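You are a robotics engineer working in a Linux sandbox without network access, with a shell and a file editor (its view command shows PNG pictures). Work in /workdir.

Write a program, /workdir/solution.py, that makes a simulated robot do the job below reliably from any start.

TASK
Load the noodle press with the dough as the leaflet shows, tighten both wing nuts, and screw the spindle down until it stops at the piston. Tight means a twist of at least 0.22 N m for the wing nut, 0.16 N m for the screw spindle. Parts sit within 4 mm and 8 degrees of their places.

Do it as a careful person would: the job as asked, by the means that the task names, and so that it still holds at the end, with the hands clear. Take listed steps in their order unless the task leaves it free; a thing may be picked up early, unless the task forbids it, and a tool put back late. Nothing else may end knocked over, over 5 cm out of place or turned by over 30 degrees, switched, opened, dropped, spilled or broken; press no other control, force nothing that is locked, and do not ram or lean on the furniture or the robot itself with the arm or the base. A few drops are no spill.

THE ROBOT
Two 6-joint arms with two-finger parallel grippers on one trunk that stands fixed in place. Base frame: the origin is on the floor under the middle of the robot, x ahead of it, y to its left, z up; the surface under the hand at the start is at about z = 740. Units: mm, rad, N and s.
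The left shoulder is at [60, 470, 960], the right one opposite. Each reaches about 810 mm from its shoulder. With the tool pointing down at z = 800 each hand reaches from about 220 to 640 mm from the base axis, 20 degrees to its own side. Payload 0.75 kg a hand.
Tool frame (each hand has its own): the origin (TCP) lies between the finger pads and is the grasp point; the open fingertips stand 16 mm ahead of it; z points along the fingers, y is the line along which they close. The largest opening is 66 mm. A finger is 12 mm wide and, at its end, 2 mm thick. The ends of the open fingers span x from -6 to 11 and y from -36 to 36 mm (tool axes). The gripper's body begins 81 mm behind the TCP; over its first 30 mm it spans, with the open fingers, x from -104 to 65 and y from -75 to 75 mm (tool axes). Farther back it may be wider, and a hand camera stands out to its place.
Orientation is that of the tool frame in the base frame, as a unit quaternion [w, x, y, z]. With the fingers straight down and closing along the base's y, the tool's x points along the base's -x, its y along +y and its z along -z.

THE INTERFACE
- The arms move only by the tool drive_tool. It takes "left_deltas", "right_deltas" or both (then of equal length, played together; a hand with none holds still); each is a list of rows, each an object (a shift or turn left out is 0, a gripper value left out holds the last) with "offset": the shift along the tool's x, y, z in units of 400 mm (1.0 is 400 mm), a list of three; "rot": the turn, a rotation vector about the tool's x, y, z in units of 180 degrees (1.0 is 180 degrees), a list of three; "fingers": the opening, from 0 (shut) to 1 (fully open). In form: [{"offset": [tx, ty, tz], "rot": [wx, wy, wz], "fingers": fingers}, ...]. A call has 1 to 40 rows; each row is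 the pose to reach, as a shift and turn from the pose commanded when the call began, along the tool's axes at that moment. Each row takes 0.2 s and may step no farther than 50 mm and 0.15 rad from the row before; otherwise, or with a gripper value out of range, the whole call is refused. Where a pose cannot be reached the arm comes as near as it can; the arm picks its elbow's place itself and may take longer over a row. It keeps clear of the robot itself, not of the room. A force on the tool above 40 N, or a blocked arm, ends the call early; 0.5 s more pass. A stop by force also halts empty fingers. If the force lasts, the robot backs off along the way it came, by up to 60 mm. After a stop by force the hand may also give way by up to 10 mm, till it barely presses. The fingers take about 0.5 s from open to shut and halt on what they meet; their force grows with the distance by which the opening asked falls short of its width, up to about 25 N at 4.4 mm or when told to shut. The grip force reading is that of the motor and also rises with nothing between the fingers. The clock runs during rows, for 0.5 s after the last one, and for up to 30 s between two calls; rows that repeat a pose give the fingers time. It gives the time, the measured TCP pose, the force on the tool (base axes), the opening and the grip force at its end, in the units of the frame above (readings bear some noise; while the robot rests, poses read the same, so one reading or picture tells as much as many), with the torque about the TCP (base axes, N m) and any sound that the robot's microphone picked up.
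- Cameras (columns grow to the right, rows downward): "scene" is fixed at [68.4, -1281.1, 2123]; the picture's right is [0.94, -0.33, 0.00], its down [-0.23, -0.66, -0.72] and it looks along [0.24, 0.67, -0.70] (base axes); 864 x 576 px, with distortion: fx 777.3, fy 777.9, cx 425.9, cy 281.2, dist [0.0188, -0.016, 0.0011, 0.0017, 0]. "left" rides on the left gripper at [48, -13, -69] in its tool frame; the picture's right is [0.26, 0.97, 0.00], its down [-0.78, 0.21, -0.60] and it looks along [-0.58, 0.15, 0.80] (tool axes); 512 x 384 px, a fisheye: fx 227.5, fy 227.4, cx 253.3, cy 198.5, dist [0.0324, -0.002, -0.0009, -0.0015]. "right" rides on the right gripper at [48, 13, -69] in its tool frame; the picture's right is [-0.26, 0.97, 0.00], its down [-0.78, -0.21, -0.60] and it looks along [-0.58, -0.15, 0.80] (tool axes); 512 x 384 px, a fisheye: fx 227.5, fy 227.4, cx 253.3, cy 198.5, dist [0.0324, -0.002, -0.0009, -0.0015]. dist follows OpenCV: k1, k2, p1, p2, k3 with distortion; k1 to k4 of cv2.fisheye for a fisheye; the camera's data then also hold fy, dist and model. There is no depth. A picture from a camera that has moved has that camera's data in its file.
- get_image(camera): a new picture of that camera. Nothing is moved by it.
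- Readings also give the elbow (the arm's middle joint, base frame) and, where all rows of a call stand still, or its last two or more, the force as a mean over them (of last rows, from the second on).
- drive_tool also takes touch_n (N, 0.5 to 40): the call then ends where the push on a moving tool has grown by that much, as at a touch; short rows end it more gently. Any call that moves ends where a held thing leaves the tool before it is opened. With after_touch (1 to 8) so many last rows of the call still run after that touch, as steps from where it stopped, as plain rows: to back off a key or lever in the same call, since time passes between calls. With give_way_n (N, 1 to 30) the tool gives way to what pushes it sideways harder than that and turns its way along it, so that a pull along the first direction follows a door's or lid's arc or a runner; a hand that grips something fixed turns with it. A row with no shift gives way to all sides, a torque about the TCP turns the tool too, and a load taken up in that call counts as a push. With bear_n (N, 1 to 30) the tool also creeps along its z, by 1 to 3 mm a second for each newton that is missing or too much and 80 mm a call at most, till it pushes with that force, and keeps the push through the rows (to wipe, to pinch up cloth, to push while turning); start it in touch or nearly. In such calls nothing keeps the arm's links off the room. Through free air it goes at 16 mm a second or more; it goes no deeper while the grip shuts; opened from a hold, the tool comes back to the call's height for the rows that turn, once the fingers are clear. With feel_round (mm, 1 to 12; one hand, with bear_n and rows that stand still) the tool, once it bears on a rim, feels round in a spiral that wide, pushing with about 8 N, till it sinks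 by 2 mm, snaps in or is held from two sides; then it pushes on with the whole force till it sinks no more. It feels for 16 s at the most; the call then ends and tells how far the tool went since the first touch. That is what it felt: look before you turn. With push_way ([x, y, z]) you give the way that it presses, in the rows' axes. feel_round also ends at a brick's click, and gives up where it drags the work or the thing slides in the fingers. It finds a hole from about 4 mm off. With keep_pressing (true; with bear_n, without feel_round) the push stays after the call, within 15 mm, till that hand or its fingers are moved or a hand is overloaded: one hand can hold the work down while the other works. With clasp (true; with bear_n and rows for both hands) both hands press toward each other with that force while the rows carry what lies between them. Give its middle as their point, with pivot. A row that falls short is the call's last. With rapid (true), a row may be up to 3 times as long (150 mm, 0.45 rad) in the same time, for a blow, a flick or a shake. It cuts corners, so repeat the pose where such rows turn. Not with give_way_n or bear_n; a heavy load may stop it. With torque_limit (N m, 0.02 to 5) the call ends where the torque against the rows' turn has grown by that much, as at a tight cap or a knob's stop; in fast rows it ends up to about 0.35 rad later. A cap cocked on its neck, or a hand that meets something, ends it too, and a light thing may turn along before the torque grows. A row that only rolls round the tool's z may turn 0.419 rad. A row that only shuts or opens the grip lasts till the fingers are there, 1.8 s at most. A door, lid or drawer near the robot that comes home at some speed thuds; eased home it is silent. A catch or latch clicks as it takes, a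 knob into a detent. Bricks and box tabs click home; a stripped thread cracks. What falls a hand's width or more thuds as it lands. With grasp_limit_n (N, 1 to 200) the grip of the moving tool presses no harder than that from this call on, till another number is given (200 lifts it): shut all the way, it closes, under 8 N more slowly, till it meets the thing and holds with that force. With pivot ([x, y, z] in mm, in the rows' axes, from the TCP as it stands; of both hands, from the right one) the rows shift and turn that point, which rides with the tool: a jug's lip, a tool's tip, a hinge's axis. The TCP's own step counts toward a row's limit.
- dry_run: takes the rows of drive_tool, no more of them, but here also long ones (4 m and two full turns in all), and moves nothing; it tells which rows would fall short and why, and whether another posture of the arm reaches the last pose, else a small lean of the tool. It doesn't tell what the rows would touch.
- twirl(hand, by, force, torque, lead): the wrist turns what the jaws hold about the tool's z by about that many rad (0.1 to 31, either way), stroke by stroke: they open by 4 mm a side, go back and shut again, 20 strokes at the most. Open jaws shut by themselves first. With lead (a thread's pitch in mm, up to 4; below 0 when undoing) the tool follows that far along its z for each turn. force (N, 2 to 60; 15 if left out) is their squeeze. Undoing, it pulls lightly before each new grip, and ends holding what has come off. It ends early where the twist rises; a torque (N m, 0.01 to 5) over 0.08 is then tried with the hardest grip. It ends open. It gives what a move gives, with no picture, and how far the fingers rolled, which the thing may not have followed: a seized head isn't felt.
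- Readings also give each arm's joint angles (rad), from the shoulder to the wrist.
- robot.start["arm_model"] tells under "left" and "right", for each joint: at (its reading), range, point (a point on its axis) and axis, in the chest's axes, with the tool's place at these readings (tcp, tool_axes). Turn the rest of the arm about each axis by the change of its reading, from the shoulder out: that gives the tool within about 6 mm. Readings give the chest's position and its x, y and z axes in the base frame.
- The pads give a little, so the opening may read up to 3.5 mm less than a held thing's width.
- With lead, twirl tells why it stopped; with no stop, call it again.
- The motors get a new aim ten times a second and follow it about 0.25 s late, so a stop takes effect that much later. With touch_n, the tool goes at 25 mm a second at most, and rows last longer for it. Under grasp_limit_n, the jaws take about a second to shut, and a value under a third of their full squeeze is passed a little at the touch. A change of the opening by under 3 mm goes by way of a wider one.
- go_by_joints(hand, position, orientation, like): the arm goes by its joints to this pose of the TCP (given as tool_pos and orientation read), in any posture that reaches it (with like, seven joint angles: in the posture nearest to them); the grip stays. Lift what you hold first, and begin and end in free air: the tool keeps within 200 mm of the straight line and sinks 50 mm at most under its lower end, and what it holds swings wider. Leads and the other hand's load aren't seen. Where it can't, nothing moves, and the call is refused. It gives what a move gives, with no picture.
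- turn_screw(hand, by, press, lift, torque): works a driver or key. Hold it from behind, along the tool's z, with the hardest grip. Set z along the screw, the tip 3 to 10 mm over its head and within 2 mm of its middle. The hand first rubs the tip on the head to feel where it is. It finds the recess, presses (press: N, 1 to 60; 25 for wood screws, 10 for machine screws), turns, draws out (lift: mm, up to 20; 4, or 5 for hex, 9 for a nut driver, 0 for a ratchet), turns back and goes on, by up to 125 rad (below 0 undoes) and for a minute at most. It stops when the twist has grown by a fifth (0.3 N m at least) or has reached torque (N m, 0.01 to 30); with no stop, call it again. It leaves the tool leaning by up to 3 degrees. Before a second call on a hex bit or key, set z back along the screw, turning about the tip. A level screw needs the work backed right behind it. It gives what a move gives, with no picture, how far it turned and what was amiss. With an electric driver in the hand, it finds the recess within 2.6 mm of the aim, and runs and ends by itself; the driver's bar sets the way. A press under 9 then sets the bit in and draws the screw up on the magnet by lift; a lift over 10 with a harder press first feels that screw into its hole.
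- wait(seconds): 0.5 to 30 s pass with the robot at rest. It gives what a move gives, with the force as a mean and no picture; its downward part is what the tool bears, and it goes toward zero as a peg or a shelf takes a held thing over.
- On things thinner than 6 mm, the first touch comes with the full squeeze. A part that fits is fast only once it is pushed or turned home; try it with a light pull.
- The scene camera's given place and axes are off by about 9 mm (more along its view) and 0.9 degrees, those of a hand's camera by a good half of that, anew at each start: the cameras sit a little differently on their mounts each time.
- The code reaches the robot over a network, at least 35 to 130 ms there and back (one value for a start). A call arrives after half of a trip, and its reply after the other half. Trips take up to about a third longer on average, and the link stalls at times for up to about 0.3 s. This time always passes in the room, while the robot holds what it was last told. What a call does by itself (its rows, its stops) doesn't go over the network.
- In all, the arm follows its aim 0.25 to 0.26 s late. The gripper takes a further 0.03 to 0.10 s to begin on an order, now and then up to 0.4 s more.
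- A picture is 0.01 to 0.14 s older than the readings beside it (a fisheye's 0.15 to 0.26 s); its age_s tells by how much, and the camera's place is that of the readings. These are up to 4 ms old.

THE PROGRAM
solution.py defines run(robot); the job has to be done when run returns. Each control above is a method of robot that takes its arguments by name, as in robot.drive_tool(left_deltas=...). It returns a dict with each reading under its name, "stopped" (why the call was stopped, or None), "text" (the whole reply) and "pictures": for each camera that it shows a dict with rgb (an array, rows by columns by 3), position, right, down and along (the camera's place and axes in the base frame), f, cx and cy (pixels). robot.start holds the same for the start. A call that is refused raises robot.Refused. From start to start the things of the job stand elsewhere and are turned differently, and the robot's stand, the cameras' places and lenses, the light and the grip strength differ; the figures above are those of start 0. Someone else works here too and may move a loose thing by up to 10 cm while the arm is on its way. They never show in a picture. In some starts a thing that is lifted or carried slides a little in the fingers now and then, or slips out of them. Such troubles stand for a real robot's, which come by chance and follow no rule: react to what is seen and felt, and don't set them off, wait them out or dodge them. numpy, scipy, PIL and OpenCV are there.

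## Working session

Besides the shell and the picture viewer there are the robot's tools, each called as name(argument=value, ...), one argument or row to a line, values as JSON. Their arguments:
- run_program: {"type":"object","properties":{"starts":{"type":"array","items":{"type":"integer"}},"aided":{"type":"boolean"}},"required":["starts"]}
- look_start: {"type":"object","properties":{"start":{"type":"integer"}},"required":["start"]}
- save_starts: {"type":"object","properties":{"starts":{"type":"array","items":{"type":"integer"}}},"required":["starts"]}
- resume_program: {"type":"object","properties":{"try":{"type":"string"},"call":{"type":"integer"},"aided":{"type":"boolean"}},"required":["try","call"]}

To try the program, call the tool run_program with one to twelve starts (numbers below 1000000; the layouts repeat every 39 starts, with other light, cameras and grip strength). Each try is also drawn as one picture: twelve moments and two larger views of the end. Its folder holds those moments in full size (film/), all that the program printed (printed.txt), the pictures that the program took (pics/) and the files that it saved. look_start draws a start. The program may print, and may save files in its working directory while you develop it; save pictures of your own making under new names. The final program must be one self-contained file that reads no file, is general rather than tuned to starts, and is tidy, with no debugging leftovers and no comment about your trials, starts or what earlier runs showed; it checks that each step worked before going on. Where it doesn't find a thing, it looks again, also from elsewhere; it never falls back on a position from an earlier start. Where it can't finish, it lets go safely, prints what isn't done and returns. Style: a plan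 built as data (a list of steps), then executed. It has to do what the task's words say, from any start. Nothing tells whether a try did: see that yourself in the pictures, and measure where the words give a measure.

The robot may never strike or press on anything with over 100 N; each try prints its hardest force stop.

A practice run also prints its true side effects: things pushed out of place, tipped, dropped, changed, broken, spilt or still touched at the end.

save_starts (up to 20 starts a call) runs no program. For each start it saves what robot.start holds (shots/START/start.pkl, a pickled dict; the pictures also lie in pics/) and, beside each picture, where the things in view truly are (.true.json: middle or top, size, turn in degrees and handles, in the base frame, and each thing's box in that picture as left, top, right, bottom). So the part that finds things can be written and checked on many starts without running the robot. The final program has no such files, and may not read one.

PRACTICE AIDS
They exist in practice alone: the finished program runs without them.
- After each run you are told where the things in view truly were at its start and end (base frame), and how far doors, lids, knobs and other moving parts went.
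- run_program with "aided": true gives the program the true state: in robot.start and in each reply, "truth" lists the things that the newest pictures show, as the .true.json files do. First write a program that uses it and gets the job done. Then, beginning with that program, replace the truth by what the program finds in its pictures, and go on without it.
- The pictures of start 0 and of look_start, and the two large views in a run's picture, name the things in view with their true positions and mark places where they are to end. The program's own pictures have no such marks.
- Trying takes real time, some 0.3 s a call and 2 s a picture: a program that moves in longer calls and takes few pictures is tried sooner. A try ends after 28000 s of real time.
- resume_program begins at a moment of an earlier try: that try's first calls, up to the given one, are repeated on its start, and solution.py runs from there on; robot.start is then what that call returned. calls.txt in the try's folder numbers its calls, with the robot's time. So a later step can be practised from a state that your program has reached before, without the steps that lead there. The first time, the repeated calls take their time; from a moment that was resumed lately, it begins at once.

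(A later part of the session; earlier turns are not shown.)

run_program(
  starts=[439,440,441,442,443,444,445,446],
  aided=true,
)

```text
start 439: the program ran to its end; ended at 179 s after 80 calls; force stops 0; side effects: none; picture: runs/064_start439/film.png
truly, at the start (base frame, mm): noodle disc middle [698.0, 292.0, 782.0], turned 114.0 degrees; press barrel middle [337.0, 254.0, 775.0], turned 60.0 degrees; rice dough roll middle [434.0, 240.0, 762.0], turned 8.0 degrees; piston middle [375.0, -99.0, 762.0], turned -122.0 degrees; bridge bar middle [495.0, -201.0, 750.0], turned -2.0 degrees; wing nut middle [383.0, -204.0, 752.0], turned 158.0 degrees; wing nut middle [564.0, -269.0, 752.0], turned -142.0 degrees; screw spindle middle [722.0, 237.0, 786.0], turned 24.0 degrees; press stand middle [544.0, 70.0, 844.0], turned -90.0 degrees; steel saucer middle [420.0, 390.0, 745.0], turned 90.0 degrees; parts block middle [710.0, 264.0, 760.0], turned -66.0 degrees
truly, at the end (base frame, mm): noodle disc middle [524.0, 72.0, 825.0], turned 163.0 degrees; press barrel middle [337.0, 254.0, 775.0], turned 60.0 degrees; rice dough roll middle [434.0, 240.0, 762.0], turned 8.0 degrees; piston middle [375.0, -99.0, 762.0], turned -122.0 degrees; bridge bar middle [495.0, -201.0, 750.0], turned -2.0 degrees; wing nut middle [383.0, -204.0, 752.0], turned 158.0 degrees; wing nut middle [564.0, -269.0, 752.0], turned -142.0 degrees; screw spindle middle [722.0, 237.0, 786.0], turned 24.0 degrees; press stand middle [548.0, 69.0, 844.0], turned -93.0 degrees; parts block middle [710.0, 264.0, 760.0], turned -66.0 degrees; steel saucer middle [420.0, 390.0, 745.0], turned 90.0 degrees; leaflet middle [786.0, -208.0, 873.0], turned -82.0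 degrees
botch d6.1 z4
While trying to lay the disc in the ring: the disc does not sit right.
  #60
high [0.9 0.4 0. ] TRUE [525.0, 71.0] z71.0 yaw155.0 tilt35
poke 20 left -0.5
   -3 0 at r21.8 z101.2 [-5.7, 3.9, 15.4] TRUE [527.0, 71.0] z77.0 yaw155.0 tilt22
   -15 0 at r21.5 z88.8 [-3.6, 2.0, 12.9] TRUE [525.0, 70.0] z83.0 yaw163.0 tilt0
   up TRUE [524.0, 72.0] z83.0 yaw163.0 tilt0

0@0 1@4 2@33 end@80 t179 cpu44 pics31

start 440: the program ran to its end; ended at 124 s after 55 calls; force stops 0; side effects: none; picture: runs/064_start440/film.png
truly, at the start (base frame, mm): noodle disc middle [532.0, 307.0, 782.0], turned 77.0 degrees; press barrel middle [325.0, 92.0, 775.0], turned -157.0 degrees; rice dough roll middle [645.0, 89.0, 762.0], turned 5.0 degrees; piston middle [382.0, -236.0, 762.0], turned 52.0 degrees; bridge bar middle [502.0, -243.0, 750.0], turned -33.0 degrees; wing nut middle [309.0, -189.0, 752.0], turned 142.0 degrees; wing nut middle [513.0, -333.0, 752.0], turned 100.0 degrees; screw spindle middle [518.0, 248.0, 786.0], turned -13.0 degrees; press stand middle [494.0, 20.0, 844.0], turned -90.0 degrees; steel saucer middle [370.0, 340.0, 745.0], turned 90.0 degrees; parts block middle [525.0, 278.0, 760.0], turned -103.0 degrees
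truly, at the end (base frame, mm): noodle disc middle [470.0, 20.0, 825.0], turned -166.0 degrees; press barrel middle [325.0, 92.0, 775.0], turned -157.0 degrees; rice dough roll middle [645.0, 89.0, 762.0], turned 5.0 degrees; piston middle [382.0, -236.0, 762.0], turned 52.0 degrees; bridge bar middle [502.0, -243.0, 750.0], turned -33.0 degrees; wing nut middle [309.0, -189.0, 752.0], turned 142.0 degrees; wing nut middle [513.0, -333.0, 752.0], turned 100.0 degrees; screw spindle middle [518.0, 248.0, 786.0], turned -13.0 degrees; press stand middle [494.0, 20.0, 844.0], turned -90.0 degrees; parts block middle [525.0, 278.0, 760.0], turned -103.0 degrees; leaflet middle [736.0, -184.0, 873.0], turned -79.0 degrees; steel saucer middle [370.0, 340.0, 745.0], turned 90.0 degrees
botch d4.2 z8
0@0 1@4 2@33 end@55 t124 cpu44 pics20

start 441: the program ran to its end; ended at 237 s after 118 calls; force stops 0; side effects: none; picture: runs/064_start441/film.png
truly, at the start (base frame, mm): noodle disc middle [578.0, 323.0, 782.0], turned 53.0 degrees; press barrel middle [412.0, 279.0, 775.0], turned -74.0 degrees; rice dough roll middle [363.0, 129.0, 762.0], turned -165.0 degrees; piston middle [351.0, 7.0, 762.0], turned -110.0 degrees; bridge bar middle [621.0, -164.0, 750.0], turned 112.0 degrees; wing nut middle [509.0, -169.0, 752.0], turned -65.0 degrees; wing nut middle [360.0, -224.0, 752.0], turned -166.0 degrees; screw spindle middle [542.0, 275.0, 786.0], turned -37.0 degrees; press stand middle [544.0, 70.0, 844.0], turned -90.0 degrees; steel saucer middle [420.0, 390.0, 745.0], turned 90.0 degrees; parts block middle [560.0, 299.0, 760.0], turned -127.0 degrees
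truly, at the end (base frame, mm): noodle disc middle [518.0, 68.0, 832.0], turned 160.0 degrees; press barrel middle [412.0, 279.0, 775.0], turned -74.0 degrees; rice dough roll middle [363.0, 129.0, 762.0], turned -165.0 degrees; piston middle [351.0, 7.0, 762.0], turned -110.0 degrees; bridge bar middle [621.0, -164.0, 750.0], turned 112.0 degrees; wing nut middle [509.0, -169.0, 752.0], turned -65.0 degrees; wing nut middle [360.0, -224.0, 752.0], turned -166.0 degrees; screw spindle middle [542.0, 275.0, 786.0], turned -37.0 degrees; press stand middle [544.0, 70.0, 844.0], turned -90.0 degrees; parts block middle [560.0, 299.0, 760.0], turned -127.0 degrees; steel saucer middle [420.0, 390.0, 745.0], turned 90.0 degrees; leaflet middle [811.0, -242.0, 873.0], turned -101.0 degrees
botch d5.1 z15
While trying to lay the disc in the ring: the disc does not sit right.
  #60
While trying to lay the disc in the ring: the disc lies where no hand can take hold of it.
  #68
high [-0.5 -0.9  0. ] TRUE [516.0, 65.0] z70.0 yaw156.0 tilt44
poke 20 left 0.25
   -3 0 at r17.6 z99.5 [-1.2, 1.3, 9.4] TRUE [518.0, 68.0] z78.0 yaw157.0 tilt21
   -15 0 at r16.1 z98.6 [-3.3, 5.8, 17.4] TRUE [518.0, 68.0] z78.0 yaw158.0 tilt21
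   -30 0 at r16.1 z98.1 [-10.0, 10.5, 28.1] TRUE [518.0, 68.0] z78.0 yaw159.0 tilt20
   up TRUE [518.0, 68.0] z78.0 yaw159.0 tilt20
poke 14 left -0.25
   -3 0 at r13.4 z100.4 [1.9, -2.0, 15.1] TRUE [518.0, 68.0] z78.0 yaw159.0 tilt20
   -8 -10 at r7.2 z98.8 [5.1, -6.5, 3.1] TRUE [518.0, 68.0] z78.0 yaw160.0 tilt20
   -8 -20 at r-3.3 z94.9 [7.4, -7.5, 4.5] TRUE [518.0, 68.0] z78.0 yaw160.0 tilt20
   -8 -30 at r-8.1 z93.4 [6.0, -8.8, 3.9] TRUE [518.0, 68.0] z78.0 yaw160.0 tilt20
   up TRUE [518.0, 68.0] z78.0 yaw160.0 tilt20
poke -8 left -0.5
   -12 0 at r-8.5 z92.2 [-2.6, 4.5, 12.5] TRUE [518.0, 68.0] z78.0 yaw160.0 tilt21
   -12 -10 at r-14.3 z90.5 [5.2, -6.2, 3.2] TRUE [518.0, 68.0] z78.0 yaw160.0 tilt21
   -12 -20 at r-23.1 z87.6 [3.2, -5.0, 0.1] TRUE [518.0, 68.0] z78.0 yaw160.0 tilt21
   up TRUE [518.0, 68.0] z78.0 yaw160.0 tilt21

0@0 1@4 2@33 end@118 t237 cpu51 pics46

start 442: the program ran to its end; ended at 182 s after 81 calls; force stops 0; side effects: none; picture: runs/064_start442/film.png
truly, at the start (base frame, mm): noodle disc middle [630.0, 325.0, 782.0], turned 61.0 degrees; press barrel middle [344.0, 69.0, 775.0], turned -165.0 degrees; rice dough roll middle [404.0, 258.0, 762.0], turned -145.0 degrees; piston middle [392.0, -40.0, 762.0], turned 145.0 degrees; bridge bar middle [539.0, -227.0, 750.0], turned -43.0 degrees; wing nut middle [405.0, -138.0, 752.0], turned -121.0 degrees; wing nut middle [323.0, -237.0, 752.0], turned -159.0 degrees; screw spindle middle [601.0, 273.0, 786.0], turned -29.0 degrees; press stand middle [544.0, 70.0, 844.0], turned -90.0 degrees; steel saucer middle [420.0, 390.0, 745.0], turned 90.0 degrees
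truly, at the end (base frame, mm): noodle disc middle [519.0, 71.0, 825.0], turned -43.0 degrees; press barrel middle [344.0, 69.0, 775.0], turned -165.0 degrees; rice dough roll middle [404.0, 258.0, 762.0], turned -145.0 degrees; piston middle [392.0, -40.0, 762.0], turned 145.0 degrees; bridge bar middle [539.0, -227.0, 750.0], turned -43.0 degrees; wing nut middle [405.0, -138.0, 752.0], turned -121.0 degrees; wing nut middle [323.0, -237.0, 752.0], turned -159.0 degrees; screw spindle middle [601.0, 273.0, 786.0], turned -29.0 degrees; press stand middle [544.0, 70.0, 844.0], turned -90.0 degrees; parts block middle [616.0, 299.0, 760.0], turned -119.0 degrees; steel saucer middle [420.0, 390.0, 745.0], turned 90.0 degrees
botch d6.6 z15
While trying to lay the disc in the ring: the disc does not sit right.
  #63
high [-0.8  0.6  0. ] TRUE [517.0, 72.0] z79.0 yaw-45.0 tilt159
poke 20 left 0.0
   -3 0 at r15.2 z99.4 [3.3, -3.0, 11.9] TRUE [517.0, 71.0] z79.0 yaw-45.0 tilt162
   -15 0 at r12.9 z91.4 [1.0, -1.0, 4.5] TRUE [520.0, 70.0] z83.0 yaw-43.0 tilt180
   up TRUE [519.0, 71.0] z83.0 yaw-43.0 tilt180

0@0 1@4 2@33 end@81 t182 cpu42 pics31

start 443: the program ran to its end; ended at 130 s after 55 calls; force stops 0; side effects: none; picture: runs/064_start443/film.png
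truly, at the start (base frame, mm): noodle disc middle [542.0, 307.0, 782.0], turned 65.0 degrees; press barrel middle [631.0, 148.0, 775.0], turned -167.0 degrees; rice dough roll middle [298.0, 231.0, 762.0], turned -134.0 degrees; piston middle [349.0, -181.0, 762.0], turned 144.0 degrees; bridge bar middle [296.0, -57.0, 750.0], turned -78.0 degrees; wing nut middle [350.0, -288.0, 752.0], turned 157.0 degrees; wing nut middle [402.0, -384.0, 752.0], turned 160.0 degrees; screw spindle middle [517.0, 253.0, 786.0], turned -25.0 degrees; press stand middle [494.0, 20.0, 844.0], turned -90.0 degrees; steel saucer middle [370.0, 340.0, 745.0], turned 90.0 degrees; parts block middle [530.0, 280.0, 760.0], turned -115.0 degrees
truly, at the end (base frame, mm): noodle disc middle [470.0, 20.0, 825.0], turned 169.0 degrees; press barrel middle [631.0, 148.0, 775.0], turned -167.0 degrees; rice dough roll middle [298.0, 231.0, 762.0], turned -134.0 degrees; piston middle [349.0, -181.0, 762.0], turned 144.0 degrees; bridge bar middle [296.0, -57.0, 750.0], turned -78.0 degrees; wing nut middle [350.0, -288.0, 752.0], turned 157.0 degrees; wing nut middle [402.0, -384.0, 752.0], turned 160.0 degrees; screw spindle middle [517.0, 253.0, 786.0], turned -25.0 degrees; press stand middle [494.0, 20.0, 844.0], turned -90.0 degrees; parts block middle [530.0, 280.0, 760.0], turned -115.0 degrees; steel saucer middle [370.0, 340.0, 745.0], turned 90.0 degrees; leaflet middle [698.0, -376.0, 873.0], turned -105.0 degrees
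botch d6.2 z19
0@0 1@4 2@33 end@55 t129 cpu39 pics20

start 444: the program ran to its end; ended at 199 s after 83 calls; force stops 0; side effects: none; picture: runs/064_start444/film.png
truly, at the start (base frame, mm): noodle disc middle [651.0, 116.0, 782.0], turned 99.0 degrees; press barrel middle [313.0, 89.0, 775.0], turned -159.0 degrees; rice dough roll middle [454.0, 427.0, 762.0], turned -39.0 degrees; piston middle [316.0, -275.0, 762.0], turned 4.0 degrees; bridge bar middle [531.0, -308.0, 750.0], turned -3.0 degrees; wing nut middle [443.0, -356.0, 752.0], turned 12.0 degrees; wing nut middle [301.0, -474.0, 752.0], turned -105.0 degrees; screw spindle middle [660.0, 57.0, 786.0], turned 9.0 degrees; press stand middle [494.0, -30.0, 844.0], turned -90.0 degrees; steel saucer middle [370.0, 290.0, 745.0], turned 90.0 degrees
truly, at the end (base frame, mm): noodle disc middle [471.0, -30.0, 825.0], turned 138.0 degrees; press barrel middle [313.0, 89.0, 775.0], turned -159.0 degrees; rice dough roll middle [454.0, 427.0, 762.0], turned -39.0 degrees; piston middle [316.0, -275.0, 762.0], turned 4.0 degrees; bridge bar middle [531.0, -308.0, 750.0], turned -3.0 degrees; wing nut middle [443.0, -356.0, 752.0], turned 12.0 degrees; wing nut middle [301.0, -474.0, 752.0], turned -105.0 degrees; screw spindle middle [660.0, 57.0, 786.0], turned 9.0 degrees; press stand middle [494.0, -30.0, 844.0], turned -90.0 degrees; parts block middle [655.0, 86.0, 760.0], turned -81.0 degrees; steel saucer middle [370.0, 290.0, 745.0], turned 90.0 degrees; leaflet middle [778.0, -333.0, 873.0], turned -98.0 degrees
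botch d5.7 z19
While trying to lay the disc in the ring: the disc is not where it was.
  #61
high [0.5 0.9 0. ] TRUE [473.0, -24.0] z71.0 yaw145.0 tilt132
poke 20 right 0.25
   -3 0 at r22.8 z100.4 [-2.4, -3.2, 16.5] TRUE [471.0, -29.0] z81.0 yaw140.0 tilt170
   -15 0 at r24.8 z96.7 [-8.4, -8.2, 19.9] TRUE [471.0, -30.0] z83.0 yaw138.0 tilt180
   up TRUE [471.0, -30.0] z83.0 yaw138.0 tilt180

0@0 1@4 2@33 end@83 t199 cpu58 pics30

start 445: the program ran to its end; ended at 226 s after 102 calls; force stops 0; side effects: none; picture: runs/064_start445/film.png
truly, at the start (base frame, mm): noodle disc middle [550.0, 204.0, 782.0], turned 117.0 degrees; press barrel middle [343.0, -52.0, 775.0], turned 82.0 degrees; rice dough roll middle [333.0, 103.0, 762.0], turned 120.0 degrees; piston middle [327.0, -211.0, 762.0], turned 66.0 degrees; bridge bar middle [522.0, -355.0, 750.0], turned 117.0 degrees; wing nut middle [298.0, -321.0, 752.0], turned -8.0 degrees; wing nut middle [430.0, -317.0, 752.0], turned 55.0 degrees; screw spindle middle [576.0, 150.0, 786.0], turned 27.0 degrees; press stand middle [494.0, -80.0, 844.0], turned -90.0 degrees; steel saucer middle [370.0, 240.0, 745.0], turned 90.0 degrees; leaflet middle [747.0, -269.0, 873.0], turned -81.0 degrees; parts block middle [563.0, 177.0, 760.0], turned -63.0 degrees
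truly, at the end (base frame, mm): noodle disc middle [471.0, -80.0, 825.0], turned 103.0 degrees; press barrel middle [343.0, -52.0, 775.0], turned 82.0 degrees; rice dough roll middle [333.0, 103.0, 762.0], turned 120.0 degrees; piston middle [327.0, -211.0, 762.0], turned 66.0 degrees; bridge bar middle [522.0, -355.0, 750.0], turned 117.0 degrees; wing nut middle [298.0, -321.0, 752.0], turned -8.0 degrees; wing nut middle [430.0, -317.0, 752.0], turned 55.0 degrees; screw spindle middle [576.0, 150.0, 786.0], turned 27.0 degrees; press stand middle [494.0, -85.0, 844.0], turned -103.0 degrees; parts block middle [563.0, 177.0, 760.0], turned -63.0 degrees; leaflet middle [747.0, -269.0, 873.0], turned -81.0 degrees; steel saucer middle [370.0, 240.0, 745.0], turned 90.0 degrees
botch d4.8 z5
While trying to lay the disc in the ring: the disc does not sit right.
  #78
high [1. 0. 0.] TRUE [474.0, -81.0] z75.0 yaw100.0 tilt25
poke 20 right 0.0
   -3 0 at r21.2 z88.3 [4.9, 3.9, 9.6] TRUE [471.0, -80.0] z83.0 yaw103.0 tilt0
   up TRUE [471.0, -80.0] z83.0 yaw103.0 tilt0

0@0 1@4 2@33 end@102 t226 cpu57 pics37

start 446: the program ran to its end; ended at 120 s after 54 calls; force stops 0; side effects: none; picture: runs/064_start446/film.png
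truly, at the start (base frame, mm): noodle disc middle [450.0, 264.0, 782.0], turned 89.0 degrees; press barrel middle [580.0, 138.0, 775.0], turned 95.0 degrees; rice dough roll middle [379.0, 437.0, 762.0], turned 9.0 degrees; piston middle [283.0, 28.0, 762.0], turned -160.0 degrees; bridge bar middle [523.0, -366.0, 750.0], turned 68.0 degrees; wing nut middle [343.0, -148.0, 752.0], turned -87.0 degrees; wing nut middle [358.0, -208.0, 752.0], turned 18.0 degrees; screw spindle middle [448.0, 204.0, 786.0], turned -1.0 degrees; press stand middle [444.0, 20.0, 844.0], turned -90.0 degrees; parts block middle [449.0, 234.0, 760.0], turned -91.0 degrees; steel saucer middle [320.0, 340.0, 745.0], turned 90.0 degrees; leaflet middle [719.0, -264.0, 873.0], turned -92.0 degrees
truly, at the end (base frame, mm): noodle disc middle [420.0, 20.0, 825.0], turned 106.0 degrees; press barrel middle [580.0, 138.0, 775.0], turned 95.0 degrees; rice dough roll middle [379.0, 437.0, 762.0], turned 9.0 degrees; piston middle [283.0, 28.0, 762.0], turned -160.0 degrees; bridge bar middle [523.0, -366.0, 750.0], turned 68.0 degrees; wing nut middle [343.0, -148.0, 752.0], turned -87.0 degrees; wing nut middle [358.0, -208.0, 752.0], turned 18.0 degrees; screw spindle middle [448.0, 204.0, 786.0], turned -1.0 degrees; press stand middle [444.0, 20.0, 844.0], turned -90.0 degrees; parts block middle [449.0, 234.0, 760.0], turned -91.0 degrees; steel saucer middle [320.0, 340.0, 745.0], turned 90.0 degrees; leaflet middle [719.0, -264.0, 873.0], turned -92.0 degrees
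botch d6.6 z8
0@0 1@4 2@33 end@54 t120 cpu34 pics20
```

```bash
cd /workdir; ls; cat mkd.sh; wc -l geo.py kin.py est.py parts.py arm.py find.py world.py plan.py job.py; grep -n "def " job.py plan.py
```

```text
arm.py
bak
bak2
bak3
cfg.json
debug.py
dev.py
drop.py
dv.py
est.py
exp.py
final_a.py
final_b.py
find.py
geo.py
job.py
kin.py
lib0.py
mk.sh
mkd.sh
mke.sh
models.py
mont.py
off.py
parts.py
pics
plan.py
poke.py
proto.py
runs
scatter.py
shots
solution.py
start0
tmp
world.py
#!/bin/bash
cd /workdir; ./mk.sh geo.py kin.py est.py parts.py arm.py find.py world.py plan.py job.py "$@" && python3 -c "import ast,sys;ast.parse(open('solution.py').read())"
   444 geo.py
    74 kin.py
    99 est.py
   155 parts.py
   184 arm.py
   136 find.py
   218 world.py
   400 plan.py
   637 job.py
  2347 total
job.py:27:def other(hand):
job.py:31:def rest_pose(hand):
job.py:36:    def __init__(self, robot):
job.py:45:    def room(self):
job.py:48:    def route(self, hand, end):
job.py:57:    def rest(self, hand):
job.py:62:    def travel(self, hand, end):
job.py:66:    def open(self, hand, opening=OPEN):
job.py:70:    def rise(self, hand, height=RISE):
job.py:75:    def find_cameras(self):
job.py:89:    def views_from(self, hand, poses):
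job.py:97:    def overview(self, shift=(0, 0, 0)):
job.py:102:    def find_stand(self, views):
job.py:109:    def survey(self):
job.py:122:    def views_round(self, pose, distance):
job.py:128:    def locate(self, name):
job.py:145:    def confirm(self, view, name, shift):
job.py:156:    def check_hold(self, view):
job.py:160:    def line_up(self, hand):
job.py:168:    def vantage(self, hand, pose):
job.py:170:        def shown(option):
job.py:183:    def take(self, name, plan):
job.py:192:        def target():
job.py:215:    def fetch(self, name):
job.py:230:    def let_go(self):
job.py:241:    def set_down(self, keep_off=None):
job.py:264:    def empty_hands(self):
job.py:268:    def insert(self, name):
job.py:276:        def part(height, aside=0 * Z):
job.py:280:        def tool(height, aside=0 * Z):
job.py:313:    def on_seat(self, name, height, like):
job.py:318:    def sits(self, name, view, height):
job.py:333:    def check_seat(self, name, height, proofs=1):
job.py:356:    def off_seat(self, name):
job.py:361:    def suppose_seated(self, name):
job.py:366:    def press_flat(self, high):
job.py:379:    def has_fallen_home(self, name):
job.py:397:    def load(self, name):
job.py:414:    def slide(self, corners):
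job.py:432:        def felt():
job.py:436:        def pull(poses):
job.py:458:    def draw_near(self):
job.py:476:    def push_home(self):
job.py:494:    def wrist(self):
job.py:497:    def twist(self):
job.py:500:    def tighten(self, thread, idle):
job.py:512:    def screw_grasp(self, name, leaning=False):
job.py:521:    def stroke(self, name, idles):
job.py:544:    def screw(self, name):
job.py:569:    def clear(self):
job.py:573:    def recover(self, trouble):
job.py:590:    def attempt(self, words, action, *arguments):
job.py:629:def run(robot):
plan.py:15:def hand_shape(hand, width):
plan.py:27:def over_table(hand, pose, width):
plan.py:33:def comfort(hand, pose, far=597.0):
plan.py:44:    def __init__(self, things, *skip):
plan.py:50:    def off_walls(self, points):
plan.py:53:    def round(self, points, far=30.0):
plan.py:57:    def round_hand(self, hand, pose, width):
plan.py:67:    def merit(self, hand, poses, width):
plan.py:73:def eased(poses, shift=38.0, spin=0.125):
plan.py:86:def arch(hand, start, end, height, back, inward, front):
plan.py:88:    def handle(pose, front):
plan.py:93:    def along(times):
plan.py:101:def plan_route(room, hand, start, end, width, load=None):
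plan.py:103:    def room_at(pose):
plan.py:109:    def cost(bulge):
plan.py:131:def viewpoints(room, hand, place, distance, best_lean):
plan.py:180:def pinch(tips, ahead, lean, side=0.0, pad=4.0):
plan.py:187:def squared(hold, grip):
plan.py:194:def off_table(pose, floor):
plan.py:199:def seat_pose(things, name, height, yaw):
plan.py:206:def plan_put(room, things, name, hand, grip, hold):
plan.py:214:def like_turns(name, ways):
plan.py:222:def plan_carry(things, name, least=-16.0, hands=tuple(SIDE), to_seat=True):
plan.py:251:def plan_poke(room, place):
plan.py:267:def slide_path(corners, pace=12.0):
plan.py:272:def with_stand_at(things, riders, pose):
plan.py:277:def plan_post_grasp(things, riders, hand, corners):
plan.py:295:def ways_between(start, goal):
plan.py:301:def swept(corners):
plan.py:307:def in_the_way(things, names, corners):
plan.py:314:def plan_holds(things, riders, corners):
plan.py:322:def in_screwing_reach(stand, slack=0.0):
plan.py:328:def spots_round(start, edge, far_x, far_y, far_turn):
plan.py:340:def plan_work_spot(things, riders, edge):
plan.py:366:def plan_way_aside(things, riders, edge, name, to_seat):
plan.py:387:def free_places(things, name, hand, hold, slant, edge, aside, keep_off=None):
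```

```bash
cd /workdir; cat poke.py; cat cfg.json; cat tmp/sub.py
```

```text
# ---------------------------------------------------------------- practice only
import random
_let=Job.let_go; BOTCHED=[]
def let_(s):
    if s.world.held=='disc' and not BOTCHED:
        BOTCHED.append(1); h=s.world.hand; rnd=random.Random(int(s.body.reply['left_tool_pos'][0]*100)); a=rnd.uniform(0,6.28); d=rnd.uniform(3.5,7); z=rnd.uniform(2,20)
        s.body.alight(h,nudge(s.body.aimed(h),shift_of(np.array([d*math.cos(a),d*math.sin(a),z])))); print(f'botch d{d:.1f} z{z:.0f}')
    return _let(s)
Job.let_go=let_
def press_flat_(self, high):
    world, body = self.world, self.body
    cfg=json.load(open('/workdir/cfg.json')); print('high',high,true_of('disc',np.zeros(3)))
    for r,steps in cfg['pokes']:
        room=Room(world.things(),'disc'); place=carry(world.at('stand'), Z * (LEDGE + 4)) + r * high
        options = [(hand, upright(*place, yaw) @ pinch(0, 15.3, lean), lean) for hand in SIDE for yaw in ANY_YAW for lean in np.linspace(-0.75, 0.75, 7)]
        merits = [min(room.merit(hand, [lifted(pose, 14), lifted(pose, 50)], 0),3) - 8 * abs(lean) for hand, pose, lean in options]
        hand,poke,lean=options[np.argmax(merits)]
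        poke = inverse(world.at('stand')) @ poke
        self.travel(hand, lifted(world.at('stand') @ poke, 50))
        self.line_up(hand)
        body.grip([hand], 0, 15)
        body.settle(hand, lifted(world.at('stand') @ poke, 20), 1.0, 2.5)
        print('poke',r,hand,lean)
        for dz,dr in steps:
            body.line(hand, nudge(world.at('stand') @ poke, shift_of(dz*Z+dr*high)), 4.0)
            g=gap(body.tool(hand),world.at('stand')@poke)[:3]; body.look(hand); t=true_of('disc',place)
            print('  ',dz,dr,f'at r{r+g[:2]@high[:2]:.1f} z{87+g[2]:.1f}',body.reply[hand+'_force'],t)
            if t.endswith(('tilt0','tilt180')): break
        body.line(hand, lifted(world.at('stand') @ poke, 50), 6.0); body.look(hand); t=true_of('disc',place); print('   up',t)
        if t.endswith(('tilt0','tilt180')): break
    raise KeyboardInterrupt
Job.press_flat=press_flat_
{"last":2,"pokes":[[20,[[-3,0],[-15,0],[-30,0]]],[14,[[-3,0],[-8,-10],[-8,-20],[-8,-30]]],[-8,[[-12,0],[-12,-10],[-12,-20]]]]}
def sub(f,a,b,n=1):
    s=open(f).read(); assert s.count(a)>=1,(f,a); open(f,'w').write(s.replace(a,b) if n==0 else s.replace(a,b,n))
def cut(f,a,b,new):
    """replace from the start of a up to the start of b"""
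    s=open(f).read(); i=s.index(a); j=s.index(b,i+1) if b else len(s); open(f,'w').write(s[:i]+new+s[j:])
```

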